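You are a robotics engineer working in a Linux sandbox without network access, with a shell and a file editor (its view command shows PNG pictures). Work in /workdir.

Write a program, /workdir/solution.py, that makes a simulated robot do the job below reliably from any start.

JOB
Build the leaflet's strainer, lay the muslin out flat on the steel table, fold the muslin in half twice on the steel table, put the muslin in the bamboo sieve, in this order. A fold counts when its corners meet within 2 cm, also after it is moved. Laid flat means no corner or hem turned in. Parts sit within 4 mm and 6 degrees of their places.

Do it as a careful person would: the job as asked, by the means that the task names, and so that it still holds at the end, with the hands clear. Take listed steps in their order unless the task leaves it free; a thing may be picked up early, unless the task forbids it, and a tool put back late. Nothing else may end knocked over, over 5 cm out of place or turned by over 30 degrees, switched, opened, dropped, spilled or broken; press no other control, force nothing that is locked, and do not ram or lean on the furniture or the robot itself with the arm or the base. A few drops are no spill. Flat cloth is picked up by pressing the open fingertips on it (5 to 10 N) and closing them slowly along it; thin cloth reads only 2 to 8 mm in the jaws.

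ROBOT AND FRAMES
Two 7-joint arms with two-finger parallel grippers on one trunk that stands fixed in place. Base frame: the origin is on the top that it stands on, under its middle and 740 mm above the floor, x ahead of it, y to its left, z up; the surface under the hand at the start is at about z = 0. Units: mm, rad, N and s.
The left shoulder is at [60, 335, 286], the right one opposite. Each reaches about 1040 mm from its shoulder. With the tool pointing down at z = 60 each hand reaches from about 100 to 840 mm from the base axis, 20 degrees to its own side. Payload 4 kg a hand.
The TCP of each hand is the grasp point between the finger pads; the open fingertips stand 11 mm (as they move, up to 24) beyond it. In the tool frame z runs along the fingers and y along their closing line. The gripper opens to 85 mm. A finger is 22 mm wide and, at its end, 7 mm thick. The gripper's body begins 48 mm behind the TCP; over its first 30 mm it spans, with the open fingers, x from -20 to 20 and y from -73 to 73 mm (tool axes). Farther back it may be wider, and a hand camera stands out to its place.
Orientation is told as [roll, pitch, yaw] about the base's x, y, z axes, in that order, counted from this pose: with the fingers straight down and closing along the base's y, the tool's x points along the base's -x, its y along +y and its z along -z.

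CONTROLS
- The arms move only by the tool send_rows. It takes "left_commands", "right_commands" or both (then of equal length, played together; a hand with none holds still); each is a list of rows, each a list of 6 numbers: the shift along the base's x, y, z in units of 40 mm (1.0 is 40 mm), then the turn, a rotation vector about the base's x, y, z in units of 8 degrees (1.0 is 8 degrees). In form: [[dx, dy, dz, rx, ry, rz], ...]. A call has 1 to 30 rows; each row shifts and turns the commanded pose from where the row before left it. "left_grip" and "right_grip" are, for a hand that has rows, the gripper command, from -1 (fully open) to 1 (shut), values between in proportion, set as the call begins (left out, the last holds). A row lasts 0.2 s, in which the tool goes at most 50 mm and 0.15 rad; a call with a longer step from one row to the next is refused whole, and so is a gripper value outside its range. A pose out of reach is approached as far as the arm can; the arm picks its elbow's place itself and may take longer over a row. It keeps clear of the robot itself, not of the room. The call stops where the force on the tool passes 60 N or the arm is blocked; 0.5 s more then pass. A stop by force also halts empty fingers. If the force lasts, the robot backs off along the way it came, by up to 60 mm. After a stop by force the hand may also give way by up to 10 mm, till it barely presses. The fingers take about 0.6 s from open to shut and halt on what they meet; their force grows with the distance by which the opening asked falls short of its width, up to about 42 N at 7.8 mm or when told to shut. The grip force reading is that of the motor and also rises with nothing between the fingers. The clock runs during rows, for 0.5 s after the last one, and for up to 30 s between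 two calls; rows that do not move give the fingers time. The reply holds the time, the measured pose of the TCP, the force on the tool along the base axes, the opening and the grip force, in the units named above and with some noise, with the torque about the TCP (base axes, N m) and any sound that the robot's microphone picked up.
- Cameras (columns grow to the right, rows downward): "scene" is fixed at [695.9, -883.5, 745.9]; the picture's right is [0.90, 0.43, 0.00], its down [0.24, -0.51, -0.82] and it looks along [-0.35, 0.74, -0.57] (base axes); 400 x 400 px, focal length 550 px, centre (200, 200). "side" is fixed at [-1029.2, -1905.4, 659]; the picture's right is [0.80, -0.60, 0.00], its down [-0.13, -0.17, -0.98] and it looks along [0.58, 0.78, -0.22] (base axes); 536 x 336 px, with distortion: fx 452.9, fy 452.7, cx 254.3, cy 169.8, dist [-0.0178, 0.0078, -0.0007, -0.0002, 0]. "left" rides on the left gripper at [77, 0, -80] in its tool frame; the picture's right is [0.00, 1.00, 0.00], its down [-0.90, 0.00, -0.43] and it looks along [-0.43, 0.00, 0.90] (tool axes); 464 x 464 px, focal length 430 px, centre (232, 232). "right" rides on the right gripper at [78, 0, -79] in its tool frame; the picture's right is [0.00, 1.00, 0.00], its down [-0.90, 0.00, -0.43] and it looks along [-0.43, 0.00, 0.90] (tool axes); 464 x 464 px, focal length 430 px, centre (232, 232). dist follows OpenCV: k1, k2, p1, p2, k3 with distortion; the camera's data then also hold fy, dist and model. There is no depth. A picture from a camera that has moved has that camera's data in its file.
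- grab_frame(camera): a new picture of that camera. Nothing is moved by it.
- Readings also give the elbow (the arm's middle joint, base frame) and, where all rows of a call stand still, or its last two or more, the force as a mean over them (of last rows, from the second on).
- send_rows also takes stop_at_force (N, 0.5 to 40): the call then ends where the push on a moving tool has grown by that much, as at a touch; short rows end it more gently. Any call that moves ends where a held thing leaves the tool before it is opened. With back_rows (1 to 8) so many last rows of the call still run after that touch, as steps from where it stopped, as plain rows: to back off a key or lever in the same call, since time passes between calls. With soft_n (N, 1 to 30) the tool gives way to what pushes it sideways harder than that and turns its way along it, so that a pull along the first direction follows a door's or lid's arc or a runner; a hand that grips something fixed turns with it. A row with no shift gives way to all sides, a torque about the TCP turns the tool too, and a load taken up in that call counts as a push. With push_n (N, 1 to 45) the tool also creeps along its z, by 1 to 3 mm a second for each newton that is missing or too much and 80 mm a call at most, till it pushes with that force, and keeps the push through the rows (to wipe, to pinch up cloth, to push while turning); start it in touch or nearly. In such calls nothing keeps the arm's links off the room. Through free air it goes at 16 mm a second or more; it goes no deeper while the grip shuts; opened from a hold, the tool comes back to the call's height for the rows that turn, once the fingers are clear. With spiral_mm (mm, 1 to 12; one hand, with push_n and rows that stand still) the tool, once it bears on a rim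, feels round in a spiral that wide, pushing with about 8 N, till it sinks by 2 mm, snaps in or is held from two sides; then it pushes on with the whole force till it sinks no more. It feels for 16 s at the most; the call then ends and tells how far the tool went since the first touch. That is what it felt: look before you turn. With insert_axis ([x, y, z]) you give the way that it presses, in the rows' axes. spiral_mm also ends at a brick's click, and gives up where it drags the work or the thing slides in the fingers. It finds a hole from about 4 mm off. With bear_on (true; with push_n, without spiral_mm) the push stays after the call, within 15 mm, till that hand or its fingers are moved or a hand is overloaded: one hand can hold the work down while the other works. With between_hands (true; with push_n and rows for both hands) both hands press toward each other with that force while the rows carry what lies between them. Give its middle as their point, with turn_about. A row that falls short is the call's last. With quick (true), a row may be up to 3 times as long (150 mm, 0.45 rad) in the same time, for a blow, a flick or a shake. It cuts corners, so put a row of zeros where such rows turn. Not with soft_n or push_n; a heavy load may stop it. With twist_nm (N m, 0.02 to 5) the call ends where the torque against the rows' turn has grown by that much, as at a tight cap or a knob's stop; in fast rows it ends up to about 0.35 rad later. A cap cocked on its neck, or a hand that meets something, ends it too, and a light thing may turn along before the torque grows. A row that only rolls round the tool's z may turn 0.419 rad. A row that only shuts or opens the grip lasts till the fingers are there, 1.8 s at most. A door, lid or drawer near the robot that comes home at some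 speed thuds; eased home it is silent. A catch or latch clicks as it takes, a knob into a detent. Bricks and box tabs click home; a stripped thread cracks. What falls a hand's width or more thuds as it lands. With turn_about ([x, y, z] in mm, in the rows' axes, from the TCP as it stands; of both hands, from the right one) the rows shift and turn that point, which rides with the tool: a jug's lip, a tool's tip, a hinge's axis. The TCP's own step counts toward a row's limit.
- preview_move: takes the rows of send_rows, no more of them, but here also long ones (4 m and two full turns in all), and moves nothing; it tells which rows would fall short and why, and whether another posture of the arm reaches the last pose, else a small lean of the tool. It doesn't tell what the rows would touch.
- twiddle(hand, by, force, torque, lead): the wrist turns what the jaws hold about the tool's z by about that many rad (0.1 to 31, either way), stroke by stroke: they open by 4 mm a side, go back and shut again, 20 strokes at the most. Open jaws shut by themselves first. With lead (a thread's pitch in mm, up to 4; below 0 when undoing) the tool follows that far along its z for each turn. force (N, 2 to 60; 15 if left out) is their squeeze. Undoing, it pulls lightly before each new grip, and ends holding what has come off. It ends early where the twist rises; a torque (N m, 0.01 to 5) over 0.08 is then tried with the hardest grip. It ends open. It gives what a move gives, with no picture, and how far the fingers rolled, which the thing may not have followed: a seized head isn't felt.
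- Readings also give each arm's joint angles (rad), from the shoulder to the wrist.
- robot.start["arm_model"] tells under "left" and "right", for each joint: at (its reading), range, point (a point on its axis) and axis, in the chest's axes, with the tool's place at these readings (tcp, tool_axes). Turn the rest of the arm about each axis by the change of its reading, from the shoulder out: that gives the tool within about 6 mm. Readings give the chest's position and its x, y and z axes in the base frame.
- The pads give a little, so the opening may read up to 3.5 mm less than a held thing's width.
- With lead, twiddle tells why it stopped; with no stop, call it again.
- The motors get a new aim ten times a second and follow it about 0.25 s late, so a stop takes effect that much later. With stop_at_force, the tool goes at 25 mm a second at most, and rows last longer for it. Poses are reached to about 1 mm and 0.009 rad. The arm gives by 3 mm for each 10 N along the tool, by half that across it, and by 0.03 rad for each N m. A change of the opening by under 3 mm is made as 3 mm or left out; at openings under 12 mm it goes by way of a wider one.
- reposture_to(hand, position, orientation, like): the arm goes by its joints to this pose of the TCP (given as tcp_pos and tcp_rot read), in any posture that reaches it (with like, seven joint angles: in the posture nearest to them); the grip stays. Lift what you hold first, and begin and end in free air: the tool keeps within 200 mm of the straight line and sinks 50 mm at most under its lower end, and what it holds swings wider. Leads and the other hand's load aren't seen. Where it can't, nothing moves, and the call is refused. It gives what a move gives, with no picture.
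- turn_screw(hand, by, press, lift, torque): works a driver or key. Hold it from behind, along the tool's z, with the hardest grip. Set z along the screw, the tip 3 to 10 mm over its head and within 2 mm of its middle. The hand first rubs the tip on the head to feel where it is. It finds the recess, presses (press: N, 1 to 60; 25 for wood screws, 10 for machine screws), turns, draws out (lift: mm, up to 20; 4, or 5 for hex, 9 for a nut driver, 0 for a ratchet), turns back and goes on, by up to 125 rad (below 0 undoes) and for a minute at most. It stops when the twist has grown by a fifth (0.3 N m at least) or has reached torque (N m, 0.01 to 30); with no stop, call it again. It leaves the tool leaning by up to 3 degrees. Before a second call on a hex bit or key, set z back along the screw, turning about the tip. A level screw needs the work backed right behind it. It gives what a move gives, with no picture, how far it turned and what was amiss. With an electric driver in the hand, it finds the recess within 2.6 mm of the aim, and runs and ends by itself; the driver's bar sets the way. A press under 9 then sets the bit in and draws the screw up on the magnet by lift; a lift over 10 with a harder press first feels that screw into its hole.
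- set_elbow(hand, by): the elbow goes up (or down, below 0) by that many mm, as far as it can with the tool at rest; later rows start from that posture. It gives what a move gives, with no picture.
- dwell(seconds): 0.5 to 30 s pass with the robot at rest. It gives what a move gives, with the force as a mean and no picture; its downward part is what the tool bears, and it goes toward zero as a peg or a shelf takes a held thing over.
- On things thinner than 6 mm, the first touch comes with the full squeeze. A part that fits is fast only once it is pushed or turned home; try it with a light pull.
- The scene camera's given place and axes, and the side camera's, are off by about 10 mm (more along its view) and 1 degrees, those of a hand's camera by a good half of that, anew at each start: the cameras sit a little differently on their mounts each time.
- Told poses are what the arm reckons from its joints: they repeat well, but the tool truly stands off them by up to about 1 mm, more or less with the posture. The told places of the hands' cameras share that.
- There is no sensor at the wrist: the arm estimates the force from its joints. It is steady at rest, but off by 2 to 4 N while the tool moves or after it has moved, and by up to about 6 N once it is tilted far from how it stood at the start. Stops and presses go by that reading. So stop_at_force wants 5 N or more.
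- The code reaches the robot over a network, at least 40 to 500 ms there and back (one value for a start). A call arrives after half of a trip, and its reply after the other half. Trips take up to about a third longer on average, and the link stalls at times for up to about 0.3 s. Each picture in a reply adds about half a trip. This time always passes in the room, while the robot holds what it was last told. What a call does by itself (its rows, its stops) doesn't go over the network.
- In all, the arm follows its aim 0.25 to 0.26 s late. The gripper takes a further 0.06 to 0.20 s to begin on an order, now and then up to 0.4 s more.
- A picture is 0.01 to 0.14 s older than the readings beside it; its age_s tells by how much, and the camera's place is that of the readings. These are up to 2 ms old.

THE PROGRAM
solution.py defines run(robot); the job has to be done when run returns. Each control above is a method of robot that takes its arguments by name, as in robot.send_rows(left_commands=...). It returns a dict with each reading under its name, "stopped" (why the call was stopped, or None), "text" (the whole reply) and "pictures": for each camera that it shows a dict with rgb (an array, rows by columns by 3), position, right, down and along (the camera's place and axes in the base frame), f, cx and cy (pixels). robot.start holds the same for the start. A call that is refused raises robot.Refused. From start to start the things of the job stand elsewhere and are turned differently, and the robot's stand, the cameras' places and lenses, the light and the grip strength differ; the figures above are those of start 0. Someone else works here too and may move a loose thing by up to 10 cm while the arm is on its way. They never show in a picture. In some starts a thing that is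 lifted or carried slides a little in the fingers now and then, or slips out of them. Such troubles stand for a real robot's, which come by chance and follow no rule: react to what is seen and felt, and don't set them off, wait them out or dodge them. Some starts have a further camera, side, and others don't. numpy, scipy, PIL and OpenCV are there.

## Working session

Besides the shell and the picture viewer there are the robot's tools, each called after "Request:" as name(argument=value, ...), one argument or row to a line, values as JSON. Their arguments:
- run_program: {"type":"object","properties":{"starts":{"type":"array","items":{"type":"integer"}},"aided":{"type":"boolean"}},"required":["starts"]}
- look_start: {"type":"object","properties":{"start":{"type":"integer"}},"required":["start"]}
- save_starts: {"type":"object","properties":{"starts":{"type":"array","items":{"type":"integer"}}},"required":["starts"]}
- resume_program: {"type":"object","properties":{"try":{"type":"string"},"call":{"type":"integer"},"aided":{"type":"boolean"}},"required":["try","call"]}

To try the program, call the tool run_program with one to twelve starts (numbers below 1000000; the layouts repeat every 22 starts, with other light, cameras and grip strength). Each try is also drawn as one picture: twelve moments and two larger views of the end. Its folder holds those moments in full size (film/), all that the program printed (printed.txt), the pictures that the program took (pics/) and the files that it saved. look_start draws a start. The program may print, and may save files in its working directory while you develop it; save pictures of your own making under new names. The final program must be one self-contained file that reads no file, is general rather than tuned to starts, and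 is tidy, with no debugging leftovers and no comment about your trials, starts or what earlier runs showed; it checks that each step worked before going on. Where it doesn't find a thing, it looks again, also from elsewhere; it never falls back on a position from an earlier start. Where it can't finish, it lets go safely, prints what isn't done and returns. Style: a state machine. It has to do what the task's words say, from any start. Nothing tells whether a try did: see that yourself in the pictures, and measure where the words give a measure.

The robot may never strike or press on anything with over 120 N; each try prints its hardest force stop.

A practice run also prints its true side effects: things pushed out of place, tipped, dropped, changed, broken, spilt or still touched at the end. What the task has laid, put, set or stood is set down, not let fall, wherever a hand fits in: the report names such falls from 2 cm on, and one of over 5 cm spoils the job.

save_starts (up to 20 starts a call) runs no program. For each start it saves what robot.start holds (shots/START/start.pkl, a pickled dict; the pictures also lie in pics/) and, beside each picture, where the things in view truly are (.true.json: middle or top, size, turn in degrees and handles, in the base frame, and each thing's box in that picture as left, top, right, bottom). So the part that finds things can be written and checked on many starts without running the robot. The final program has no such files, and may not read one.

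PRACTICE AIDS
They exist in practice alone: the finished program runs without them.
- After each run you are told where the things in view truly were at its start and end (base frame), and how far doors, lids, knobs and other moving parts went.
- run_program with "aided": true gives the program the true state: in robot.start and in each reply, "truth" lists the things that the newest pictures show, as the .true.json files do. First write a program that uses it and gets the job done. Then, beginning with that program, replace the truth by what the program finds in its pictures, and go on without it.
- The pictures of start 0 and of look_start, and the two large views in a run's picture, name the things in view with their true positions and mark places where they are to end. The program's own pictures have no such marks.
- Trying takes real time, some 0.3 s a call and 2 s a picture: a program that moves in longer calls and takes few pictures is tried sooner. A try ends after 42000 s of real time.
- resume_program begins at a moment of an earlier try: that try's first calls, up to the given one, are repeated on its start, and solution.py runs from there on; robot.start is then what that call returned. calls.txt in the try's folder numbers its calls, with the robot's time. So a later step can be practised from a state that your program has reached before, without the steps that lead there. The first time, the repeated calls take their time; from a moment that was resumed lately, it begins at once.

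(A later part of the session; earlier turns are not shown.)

View /workdir/tmp/v.png

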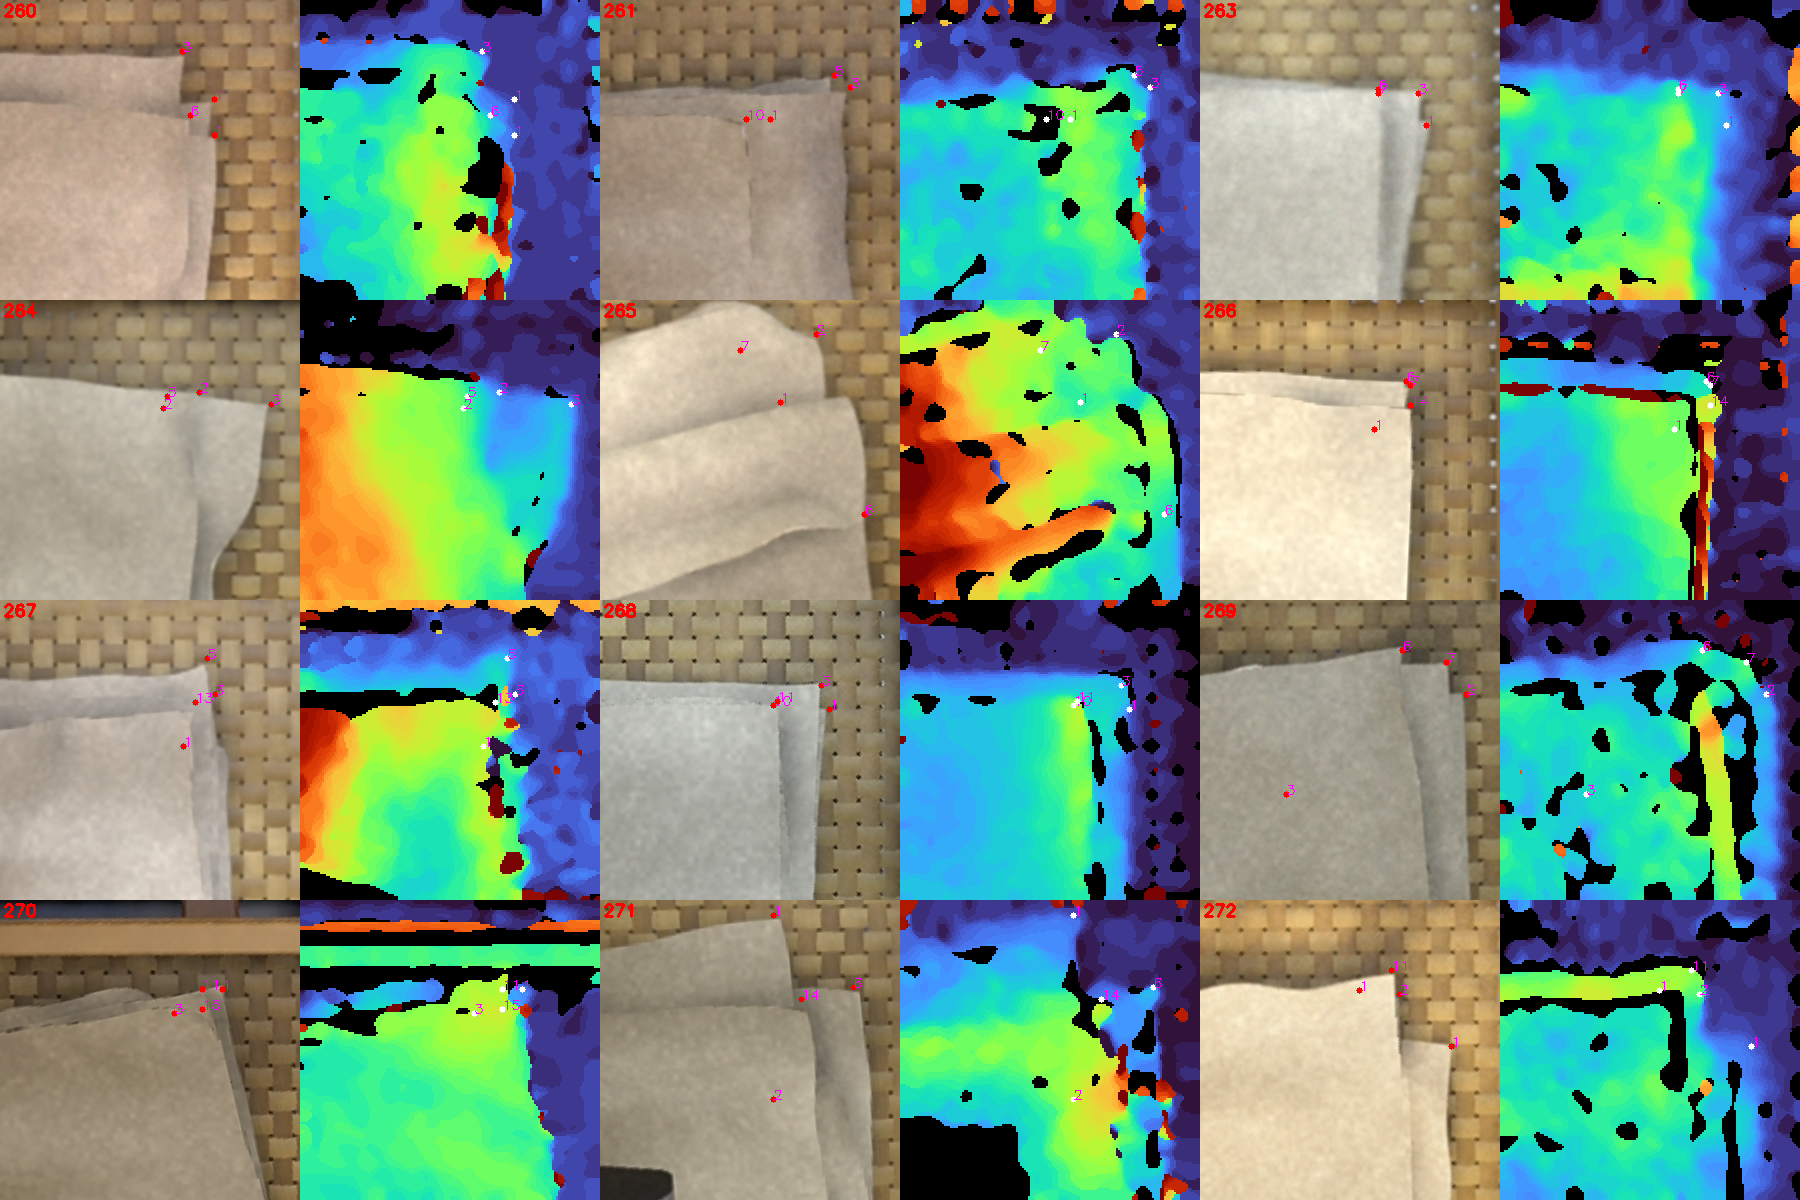

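```bash
cd /workdir; wc -l src/*; cat src/65_muslin.py
```

```text
   107 src/10_geometry.py
   321 src/20_vision.py
   162 src/30_outline.py
   362 src/40_motion.py
   306 src/50_strainer.py
   279 src/60_courses.py
   511 src/65_muslin.py
   174 src/70_job.py
    48 src/shim.py
  2270 total


# ---------------------------------------------------------------- the muslin

# The least cover, the deepest dent and the greatest shortfall of flat cloth that has been smoothed so many times.
# Corners that only curl up look a little blunt, and creases draw it in, however often it is stroked.
NEATNESS = ((0.915, 12.5, 16), (0.915, 14, 21), (0.905, 16, 26), (0.895, 16, 26), (0.895, 16, 26), (0.885, 17, 30))


class OutOfReach(Setback):
    """The muslin lies where the hands cannot work on it."""


class Muslin:
    """Spreads, folds and carries the muslin."""

    def __init__(self, arms, room):
        self.arms, self.room = arms, room
        self.lanes = lanes_in(room)
        self.place, self.outline = min(self.lanes)[2], None
        self.folds = 0
        self.facing = 0.0                       # the heading of the side that was last held
        self.loose = 4                          # where the folded muslin's corners lie, in eighths of a turn from there
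        self.flaws = []                         # how rumpled it was before each smoothing since it was last put down
        self.tried, self.hoped = [], 0.0        # where it was last held, and the cover that should have come of it
        self.squarings = self.presses = 0       # how often its corners were squared and pressed since the last fold
        self.short_bites = 0                    # how often the fingers have missed one of them
        self.smoothings = self.shifts = self.misses = 0

    # ---- looking

    def glance(self, place):
        """A view from each hand, looking back towards the robot, where the steel mirrors least."""
        place = np.clip(place, (230, -90), (420, 170))
        return self.arms.look_from({
            hand: self.arms.viewpoint(hand, at_height(place + [-15, 50 * SIDE[hand]], 0), 560,
                                      [180 + 35 * SIDE[hand]], (20, 28)) for hand in HANDS})

    def look(self):
        """Finds the outline, and looks from elsewhere for as long as that shows more of it."""
        views, place, unseen = [], self.place, np.inf
        for elsewhere in ((330, -60), (330, 260), (200, 60), None):
            views += self.glance(place)
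            self.outline, place = find_cloth(views, self.room), elsewhere
            if self.outline is not None:
                if not 12 <= len(self.outline.hidden) < unseen - 8:
                    break
                place, unseen = self.outline.hidden.mean(axis=0), len(self.outline.hidden)
        if self.outline is None:
            raise Setback("the muslin is not in view on the table")
        self.place = self.outline.middle
        a, b, c, d = self.outline.corners if self.cover > 0.8 else self.outline.box
        self.facing += wrap(heading(b + c - a - d) + 90 - self.facing, 180 if self.folds == 1 else 90)
        note('LOOK', len(views), round(self.outline.area / HEM ** 2, 2), self.outline.sides, self.outline.dents, self.place, true('muslin'))

    def check_edges(self, hands, places):
        """Makes sure, from close by, that the muslin's edges still run through these places."""
        views = [self.arms.look(hand) for hand in hands]
        for place in places:
            outward = unit(place - self.place)
            found = [hem_beyond(view, place + aside * across(outward), outward, 28) for view in views for aside in (-45, 0, 45)]
            note('hems', found)
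            if not any(beyond is not None and abs(beyond) < 9 for beyond in found) and not self.misses:
                self.misses += 1
                raise Setback("the muslin's edge is not where it was")

    def towards(self, eighths):
        return direction(self.facing + 45 * eighths)

    @property
    def stack(self):
        return STACKS[self.folds]

    @property
    def cover(self):
        """The area that it covers, as a share of what it should."""
        return self.outline.area / np.prod(self.stack.size)

    @property
    def flaw(self):
        return np.maximum([*self.outline.dents - 8, *shortfall(self.outline) - 10], 0).sum()

    def is_in_shape(self):
        """Whether it lacks no more than smoothing."""
        if self.cover < 0.8 or self.outline.area < 0.88 * self.outline.size.prod():
            return False
        return (self.outline.sides < np.tile(self.stack.size, 2) + 18 + 30 * bool(self.folds)).all()

    @property
    def excess(self):
        """By how much each side is too long. Corners that do not meet add half their distance to the sides between them."""
        ends = self.outline.extremes
        return length(np.roll(ends, -1, axis=0) - ends) - np.tile(self.stack.size, 2)

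    @property
    def fanning(self):
        """How far one corner is drawn out, as it is by layers that fan out there."""
        pairs = self.excess + np.roll(self.excess, 1)
        return (pairs - np.roll(pairs, 2) / 2).max()

    @property
    def loose_corner(self):
        return max(self.outline.extremes, key=self.towards(self.loose).dot)

    @property
    def unevenness(self):
        """The worst sign that the twice folded muslin's corners do not meet. Side by side, they make a blunt tip."""
        bluntness = 2 * ((self.loose_corner - self.outline.points) @ unit(self.loose_corner - self.place)).min()
        note('EXCESS', self.excess, self.fanning, bluntness)
        return max(self.excess.max(), self.fanning, bluntness)

    def is_halved(self):
        note('EXCESS', self.excess)
        return self.excess[1::2].max() < 7.5 and self.excess.max() < 14

    def is_quartered(self):
        """Whether all four corners meet. A second squaring costs little, so the first has to do better."""
        return (self.unevenness < (13 if self.squarings > 1 else 10) and self.outline.dents.max() < 22
                and self.short_bites < 2 and self.corner_gap() < 20)

    def corner_gap(self):
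        """How far apart the folded muslin's corners are. In a low view across it, those that stand up seem to lie farther out."""
        corner = self.loose_corner
        outward = unit(corner - self.place)
        self.arms.park("right")
        view = self.arms.look_at("left", at_height(corner - 20 * outward, 0), 360, heading(outward) + np.array([0, 25]), [58])
        eye = view.camera()[0]
        edges = sharp_edges(view, Grid(tuple(corner - 60), (corner[0] + 60, min(corner[1] + 60, self.room.left_edge - 8)), 1.0))
        real = ((self.outline.points - eye[:2]) @ outward).max()
        seeming = np.max((edges - eye[:2]) @ outward - 3.5, initial=real)
        note('RISE', eye[2] * (1 - real / seeming), len(edges), np.hypot(eye[2] * (1 - real / seeming), 6 + 0.7 * self.fanning))
        return np.hypot(eye[2] * (1 - real / seeming), 6 + 0.7 * self.fanning)

    def is_neat(self):
        """Whether no corner or hem is turned in."""
        cover, dent, short = NEATNESS[min(self.smoothings, len(NEATNESS) - 1)]
        return self.cover > cover and self.outline.dents.max() <= dent and shortfall(self.outline).max() <= short

    def yields_to_smoothing(self):
        return len(self.flaws) < 2 or len(self.flaws) < 5 and self.flaw < self.flaws[-1] - 6

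    def yields_to_squaring(self):
        return self.squarings < 3 and self.short_bites < 2 and self.unevenness < 35 - 9 * self.squarings

    def look_into(self, sieve):
        """Tells whether there is cloth in the sieve, and keeps its outline."""
        self.arms.park("left")
        self.outline = find_cloth_in(sieve, self.arms.look_at("right", sieve.pose[:3], 370, [270], [0]))
        note('END', self.outline and (self.cover, self.excess), true('muslin'))
        return self.outline is not None

    def lies_folded_in(self, sieve):
        reach = np.abs(to_local(sieve.pose, at_height(self.outline.points, sieve.pose[2]))).max()
        return self.folds == 2 and reach < 106 and 0.75 < self.cover < 1.15 and self.excess.max() < 15

    # ---- handling

    def follow(self, course, step=30, **options):
        touched = self.arms.move({hand: [poses[hand] for poses in course] for hand in course[0]}, step=step, **options)
        if not touched:
            self.arms.check_arrival(course[-1], 18)
        return touched

    def carry(self, course, first, last, step):
        """Follows part of a course. If a hand has lost the cloth, takes it back to where the course began."""
        arms = self.arms
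        try:
            self.follow(course[first:last], step)
            if min(map(arms.opening, course[0])) < 0.4:
                raise Slipped("the muslin is not between the fingers")
        except Setback:
            reached = np.argmin([sum(length(p - arms.pose(hand)) for hand, p in poses.items()) for poses in course[:last]])
            back = course[reached:0:-1] + [raised(course[0], 5)]
            self.follow(back, step, despite_slips=True)
            self.let_go(course[0])
            self.misses += 1
            raise

    def hover(self, poses, opening):
        self.arms.travel(raised(poses, 85), opening)

    def pinch(self, poses, gathered=None):
        """Presses the open fingertips on the cloth, gathers it between the hands if asked to, and closes them along it."""
        arms = self.arms
        arms.move({hand: placed(p, pose(z=self.stack.skim + 3.5)) for hand, p in poses.items()}, step=20, rest=2)
        note('off', [fingertips(arms.pose(h)) - fingertips(p) for h, p in poses.items()])
        arms.shift(poses, (0, 0, 0), rest=7, push_n=9)
        note('off', [fingertips(arms.pose(h)) - fingertips(p) for h, p in poses.items()])
        if gathered and length(span_of(gathered) - span_of(poses)) > 8:
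            arms.move({hand: arms.pose(hand) + gathered[hand] - poses[hand] for hand in HANDS}, step=8, push_n=9)
        arms.grip(poses, 0, push_n=9)
        note('pinched', [arms.opening(h) for h in poses], [fingertips(arms.pose(h)) - fingertips(p) for h, p in poses.items()])

    def clamp(self, course):
        """Takes the corners that jut over the table's edge between the level fingers, in the first pose of a course.

        The fingers first draw outward, nearly shut, so that a corner that droops is not doubled under.
        """
        arms, ((hand, p),) = self.arms, course[0].items()
        beside, deep = (placed(p, pose(z=back)) for back in (40, -10))
        arms.travel({hand: beside + pose(z=130)}, 74)
        arms.move({hand: beside - pose(z=11)}, step=25, rest=2)
        arms.move({hand: deep - pose(z=11)}, step=8, stop_at_force=9)
        arms.shift([hand], (0, 0, 11), rest=0)
        arms.grip([hand], 16)
        arms.move({hand: p}, step=4)
        arms.grip([hand], 0, rest=1)
        note('pinched', [arms.opening(hand)], arms.force(hand))
        snap(arms, 'c', course[0])
        if arms.opening(hand) < FOUR_LAYERS:
            arms.grip([hand], 30, rest=1)
            arms.move({hand: [beside, beside + pose(z=200)]}, step=25)
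            self.short_bites += 1
            raise Setback("the fingers have not taken all four corners")

    def let_go(self, poses, by=(0, 0, 20), opening=PINCH_OPENING):
        """Opens the fingers, draws them out of the cloth by this shift, and lifts them."""
        self.arms.grip(poses, opening)
        self.arms.shift(poses, by, step=8, rest=0)
        self.arms.shift(poses, (0, 0, 70), step=25, rest=0)
        self.flaws = []

    def slide(self, options, opening=WIDE_OPEN):
        """Slides the muslin under spread fingertips through the easiest of these paths, each given after its cost."""
        best, plan = 4.0, None
        for extra, path in options:
            cost, course = plan_line(self.room, [[p] for p in path], IN_A_SLIDE, best - extra, ONE_HANDED)
            if course:
                best, plan = cost + extra, course
        note('SLIDE', best, plan)
        if plan is None:
            raise OutOfReach("the muslin cannot be slid that way")
        (hand,) = plan[0]
        self.arms.drag(hand, [poses[hand] + pose(z=2.5 * self.folds - 10.5) for poses in plan], opening)
        change = plan[-1][hand] - plan[0][hand]
        self.place, self.facing = self.place + change[:2], self.facing + change[YAW]

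    def shift(self):
        """Draws it to a lane that suits the way it lies, or else a little way aside; a single layer by its leading edge."""
        yaw, rim = heading(self.outline.box[1] - self.outline.box[0]), self.outline.points
        home = min(lane for lane in self.lanes if abs(wrap(lane[1] - yaw, 90)) <= 8 or not self.is_in_shape())[2] - self.place
        ways = [home] * (not self.misses) + [home + 45 * direction(270 + 135 * (self.shifts + k)) for k in range(8)]
        way = max(ways, key=lambda way: min(25, length(way), self.room.distances(at_height(rim + way, 5)).min(),
                                            self.room.left_edge - (rim + way)[:, 1].max() - 15))
        self.shifts, self.misses = self.shifts + 1, self.misses + 1
        lead = rim[(unit(rim - self.place) @ way).argmax()] - 35 * unit(way)
        starts = [(share, pose(*lead + share * (self.place - lead), 0, heading(way) + 90)) for share in (0, 0.5, 1)]
        self.slide(((abs(share - bool(self.folds)) + abs(turn) / 90, [start + pose(yaw=turn), start + pose(*way, 0, turn)])
                    for share, start in starts for turn in (0, 45, -45, 90)), WIDE_OPEN if self.is_in_shape() else 24)

    def slide_along(self, path):
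        self.slide((turn / 300, [p + pose(yaw=turn) for p in path]) for turn in (0, 90))

    def turn(self):
        """Slides it round till its crease faces the robot."""
        self.slide_along(slide_to_hands(self.room, self.outline, self.towards(6)))

    # ---- smoothing

    def plan_stroke(self, end, outward, run, holds):
        best, plan, start = 2.0, None, end - run * outward
        run *= (self.room.distances(at_height(between(start, end, 30), 10)) > 28).cumprod().mean()
        for rank, place in enumerate(holds or holds_for(self.outline.corners, start, outward)):
            for turn, (stroker, holder), yaw in itertools.product((90, 270, 0, 180), (HANDS, HANDS[::-1]),
                                                                  (heading(start - place), 180, 120, 240)):
                hold, first = unwound(holder, pose(*place, 0, yaw)), unwound(stroker, pose(*start, 0, heading(outward) + turn))
                extra = 0.15 * rank + 0.4 * (turn % 180 == 0)
                if extra < best:
                    stations = [{holder: hold, stroker: first + pose(*ahead * outward)} for ahead in (0, run)]
                    cost, course = plan_course(self.room, stations, best - extra, IN_A_STROKE)
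                    if course:
                        best, plan = cost + extra - 0.05, (stroker, holder, course)
        return plan

    def stroke(self, end, outward, run, holds=(), sink=0.0):
        """Holds the cloth down with one hand and brushes outward just over it with the other. Tells whether they could reach."""
        arms, plan = self.arms, self.plan_stroke(end, outward, run, holds)
        if plan is None:
            note('UNREACHED', end, outward)
            return False
        stroker, holder, (first, last) = plan
        arms.travel({hand: p + pose(z=60) for hand, p in first.items()}, 0)
        arms.move({hand: p + pose(z=self.stack.skim) for hand, p in first.items()}, step=20)
        arms.shift([holder], (0, 0, 0), rest=3, push_n=12, bear_on=True)
        arms.move({stroker: [poses[stroker] + pose(z=self.stack.skim - sink) for poses in (first, last)]},
                  step=5, stop_at_force=9 + 4 * sink)
        note('stroke', arms.readings['stopped'], stroker, first[stroker], arms.pose(stroker) - last[stroker], arms.force(stroker), arms.force(holder))
        arms.shift(HANDS, (0, 0, 60), step=20, grips=dict.fromkeys(HANDS, 14))
        return True

    def smooth(self):
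        """Strokes out what is turned in, by turns along the hems and along the diagonals."""
        note('PASS', len(self.flaws))
        self.flaws.append(self.flaw)
        reached = [self.stroke(*stroke) for stroke in strokes_for(self.outline, len(self.flaws) % 2 == 0)]
        if reached and not any(reached):
            self.flaws.pop()
            raise OutOfReach("a corner of the muslin is out of reach")
        self.smoothings += 1

    def square(self):
        """Pats the folded muslin's layers together from both sides of its loose corner, as one squares a pack of cards."""
        arms, rim, outward = self.arms, self.outline.points, unit(self.loose_corner - self.place)
        front = (rim @ outward).max()
        sides = rim[rim @ outward > front - FINGER_WIDTH] @ across(outward)
        place = (front - FINGER_WIDTH / 2) * outward + (sides.min() + sides.max()) / 2 * across(outward)
        course = plan_line(self.room, [[pose(*place, 0, heading(outward) + 90)]], IN_A_SLIDE, holds=ONE_HANDED)[1]
        note('SQUARE', np.ptp(sides), course)
        if course is None:
            raise OutOfReach("the muslin's corners are out of reach")
        (hand,) = course[0]
        arms.park(OTHER[hand])
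        self.hover(course[0], min(np.ptp(sides) + 12, WIDE_OPEN))
        arms.move(raised(course[0], 2), step=20, rest=2)
        arms.shift([hand], (0, 0, 0), rest=7, push_n=5)
        for opening in (22, 38, 13):
            arms.grip([hand], opening, push_n=5, rest=1)
        self.let_go(course[0], opening=2 * FINGER_WIDTH)
        self.squarings += 1

    def press(self):
        """Strokes the folded muslin from its last crease along its open hems, which lays the corners down on each other."""
        corner, crease = self.loose_corner, max(self.outline.extremes, key=self.towards(3 * self.loose).dot)
        way, inward = unit(corner - crease), unit(self.place - (corner + crease) / 2)
        holds = [crease + 22 * way + inset * inward for inset in (25, 50)]
        if not self.stroke(corner + 5 * way + 25 * inward, way, 67, holds, sink=3):
            raise OutOfReach("the muslin's corners are out of reach")
        self.presses += 1

    # ---- laying out

    def grasps(self):
        """Ways to take hold of what may be the ends of a hem, the likeliest first."""
        outline = self.outline

        def cost(pair):
            tried = sum(length(tip.place - place) < 60 for tip in pair for place in self.tried)
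            return hem_cost(outline, *pair) + tried * (0.3 + 0.3 * self.misses + 1.2 * (self.cover < self.hoped))

        if self.is_in_shape():
            order = sorted(range(4), key=lambda k: -outline.corners[[k - 1, k]].sum(axis=0) @ self.towards(0))
            return [grasp_hem(np.linspace(*outline.corners[[k - 1, k]], 150)) for k in order]
        pairs = sorted((pair for pair in itertools.permutations(outline.tips, 2) if length(pair[0].place - pair[1].place) > 130), key=cost)
        note('PAIR', [round(cost(pair), 2) for pair in pairs[:3]])
        return [grasp_hem(outline.stretch(a, b)) if self.cover > 0.5 and max(a.angle, b.angle) < 125 and min(a.angle, b.angle) > 60
                else grasp_tips(a, b, 16 + 5 * (self.misses % 3)) for a, b in pairs[:10]]

    def plan_laying(self, grasp, flipped):
        """The easiest way to lift the muslin and lay it in a lane, with the same or the other face up.

        Gives the course up, the course down, and the lane's middle and heading.
        """
        ends = [place.copy() for place in grasp.places[::1 if flipped else -1]]
        start, splay, way = edge_pose(*ends), 180 - grasp.splay if flipped else grasp.splay, (ends[0] - ends[1])[:2]
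        span = min(length(way), HEM - 58)
        gathered = [end - pose(*side * unit(way) * (length(way) - span) / 2) for end, side in zip(ends, (1, -1))]
        lifting = [ends, gathered, [end + pose(z=60) for end in gathered]]
        holds = [hold for hold in TWO_HANDED if plan_line(self.room, lifting[:1], grasp.leeway, 2, [hold])[1]]
        for end, side in zip(itertools.chain(*lifting), itertools.cycle((1, -1))):
            end[YAW] = start[YAW] + side * splay + wrap(end[YAW] - start[YAW] - side * splay)
        best, plan = max(0, min(self.lanes)[0]) + 3, None
        for extra, angle, middle, path in sorted((cost + abs(wrap(lane[0] - start[YAW])) / 300, *lane) for cost, *lane in self.lanes):
            if extra + 0.25 > best:
                break
            *over, lane = trailing(start, middle, angle, path[:1])
            lines = lifting + [line(p, span, splay) for p in (*over, lane)]
            down = trailing(lane, middle, angle, path)[1:]
            cost, course = plan_line(self.room, lines + [line(p, grasp.span, splay) for p in down], grasp.leeway, min(2, best - extra), holds)
            if course:
                best, plan = cost + extra, (course[:-len(path)], course[-len(path):], middle, angle)
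        return plan

    def lay_out(self):
        """Lifts the muslin by what may be a hem, draws that taut and lays it out.

        One that is in shape already is flipped, so that corners tucked under it come to lie on top.
        """
        arms, in_shape = self.arms, self.is_in_shape()
        for grasp in self.grasps():
            plan = self.plan_laying(grasp, in_shape or self.cover < 0.5)
            if plan:
                break
        else:
            raise OutOfReach("no hem of the muslin is within reach")
        up, down, middle, angle = plan
        note('GRASP', grasp.splay, in_shape, 'quick' * (len(down) < 5), angle, middle)
        self.tried, self.hoped = [fingertips(p) for p in up[0].values()], 0.0
        self.hover(up[0], STACKS[0].opening)
        self.pinch(up[0], up[1])
        self.carry(up[1:], 1, 2, 30)
        self.follow(up[3:], 40, despite_slips=True)
        if grasp.span > length(span_of(up[-1])) + 8:
            taut = self.follow(down[:1], 3, stop_at_force=7, despite_slips=True)
            down = [widened(poses, length(span_of({hand: arms.pose(hand) for hand in HANDS})) - 6 * taut) for poses in down]
            if taut:
                down = plan_course(self.room, [{hand: tip_of(p) for hand, p in poses.items()} for poses in down])[1]
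        note('stretch', grasp.span, length(span_of(down[0])), [arms.opening(h) for h in HANDS])
        down = [widened(poses, length(span_of(poses)) - 2) for poses in down[1:]]
        self.follow(down, despite_slips=True)
        self.tried, self.hoped = [fingertips(p) for p in down[-1].values()], self.cover + 0.1
        self.place, self.facing, self.misses = middle, angle, 0
        self.let_go(down[-1], (*14 * direction(angle), 30), 24)

    # ---- folding and stowing

    def plan_fold(self):
        """The easiest way to lift the muslin by a line across its middle and lay it in a lane, doubled.

        Gives the course, that line's ends, and the lane's middle and heading.
        """
        options = [(abs(wrap(270 - edge_pose(*ends)[YAW])) / 400 + abs(x - 400) / 500, ends, np.array([x, self.room.left_edge - 125]), 270)
                   for ends in creases_of(self.outline, self.folds) for x in range(310, 431, 30)]
        retry, best, plan = (0, 3, -3, 1.5, -1.5)[self.misses % 5], 4.0, None
        for extra, ends, middle, angle in sorted(options, key=lambda option: option[0]):
            if extra + 0.2 > best:
                break
            start, half = placed(edge_pose(*ends), pose(retry)), length(ends[0] - ends[1]) / 2
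            lines = [[placed(p, pose(ahead, side * (half - inset - (p is not start)), roll=-side * lean))
                      for side, (ahead, inset, lean) in zip((1, -1), self.stack.pinches)]
                     for p in (start, start + pose(z=40), *trailing(start, middle, angle, DRAPING))]
            cost, course = plan_line(self.room, lines, IN_A_FOLD, min(2.5, best - extra))
            if course:
                best, plan = cost + extra, (course, ends, middle, angle)
        note('FOLD', self.folds, best, plan and ([p[3:] for p in plan[0][0].values()], [p[3:] for p in plan[0][-1].values()], plan[1:]))
        return plan

    def fold(self):
        """Lifts the muslin by its middle, so that its halves come to hang edge on edge, and trails them onto the table.

        Fingers that stay far apart are propped on a ridge and do not hold the inner layer: they spread it out again.
        """
        plan = self.plan_fold()
        if plan is None:
            raise OutOfReach("the muslin's middle is out of reach")
        course, ends, middle, angle = plan
        self.hover(course[0], self.stack.opening)
        self.check_edges(HANDS, ends)
        self.pinch(course[0])
        if max(map(self.arms.opening, HANDS)) > PROPPED and self.misses < 2 + 3 * self.folds:
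            self.arms.grip(HANDS, self.stack.opening, push_n=9)
            self.arms.shift(HANDS, (0, 0, 70), step=25)
            self.misses += 1
            note('PROPPED')
            return
        snap(self.arms, 'p', course[0])
        self.carry(course, 1, 3, 20)
        snap(self.arms, 'u', course[2])
        self.carry(course, 3, -3, 30)
        snap(self.arms, 'h', course[-4])
        self.follow(course[-3:], 17, despite_slips=True)
        snap(self.arms, 'l', course[-1])
        self.loose = 4 - self.folds * int(np.sign((ends[0] - ends[1]) @ self.towards(4)))
        self.place, self.facing, self.folds = middle, angle, self.folds + 1
        self.misses = self.squarings = self.presses = self.short_bites = 0
        self.let_go(course[-1], (*20 * direction(angle), 24), 20)
        snap(self.arms, 'r', course[-1])

    def trail_from(self, room, starts, opening):
        """Lifts the muslin with one hand, in the easiest of these poses, and trails it onto the table."""
        best, plan = np.inf, None
        for (extra, angle, middle, _), start in itertools.product(sorted(self.lanes), starts):
            if extra < best:
                path = [start, start + pose(z=60)] + trailing(start, middle, angle, UNFURLING)
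                cost, course = plan_line(room, [[p] for p in path], AT_A_TIP, min(2, best - extra), ONE_HANDED)
                if course:
                    best, plan = cost + extra - 0.1, (course, middle, angle)
        note('UNFOLD', best, plan and (plan[0][0], plan[1:]))
        if plan is None:
            raise OutOfReach("the muslin cannot be lifted from where it lies")
        course, self.place, angle = plan
        self.arms.travel({"right": ASIDE} if "left" in course[0] else {"left": PARKED["left"]})
        self.hover(course[0], opening)
        self.pinch(course[0])
        self.carry(course, 1, 2, 30)
        self.folds, self.smoothings, self.tried, self.hoped = 0, 1, [], 0.0
        self.follow(course[2:], 40, despite_slips=True)
        self.let_go(course[-1], (*14 * direction(angle), 30), 24)

    def unfold(self):
        """Lifts the top layer alone by its corner till the folds fall open."""
        outward = unit(self.towards(self.loose) + self.towards(2) * (self.folds == 1))
        start = pose(*max(self.outline.extremes, key=outward.dot) - 48 * outward, 0, heading(outward))
        self.trail_from(self.room, [start, start + pose(yaw=180)], 30)

    def retrieve(self, sieve):
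        """Takes the muslin out of the sieve again."""
        places = to_base(sieve.pose, at_height(Grid((-55, -55), (56, 56), 10).points.reshape(-1, 2), 4))
        place = max(places, key=lambda place: cv2.pointPolygonTest(self.outline.points, place[:2].tolist(), True))
        self.folds = 0
        self.trail_from(self.room.without(BATTEN, SIEVE), [pose(*place, yaw) for yaw in (0, 90)], 45)

    def stow(self, sieve):
        """Takes all four corners of the folded muslin at the table's edge, and trails it into the sieve."""
        corner = self.loose_corner
        path = slide_to_edge(self.room, self.outline, corner)
        course = plan_stowing(self.room, to_base(path[-1], to_local(path[0], at_height(corner, 0))), sieve.pose)
        note('STOW', course and [c['left'][3:] for c in course[:1] + course[-5:]])
        if course is None:
            raise OutOfReach("the folded muslin is out of reach")
        self.slide_along(path)
        self.look()
        note('slid', self.place - path[-1][:2])
        if length(self.place + [0, OVERHANG / 5] - path[-1][:2]) > 16:
            raise Setback("the muslin has not come to the table's edge")
        self.arms.travel({"right": ASIDE})
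        self.clamp(course)
        self.carry(course, 1, 3, 20)
        self.carry(course, 3, -4, 30)
        snap(self.arms, 'o', course[0])
        self.follow(course[-4:], 15, despite_slips=True)
        self.let_go(course[0], 40 * axes_of(course[-1]["left"])[:, 2], 16)
```

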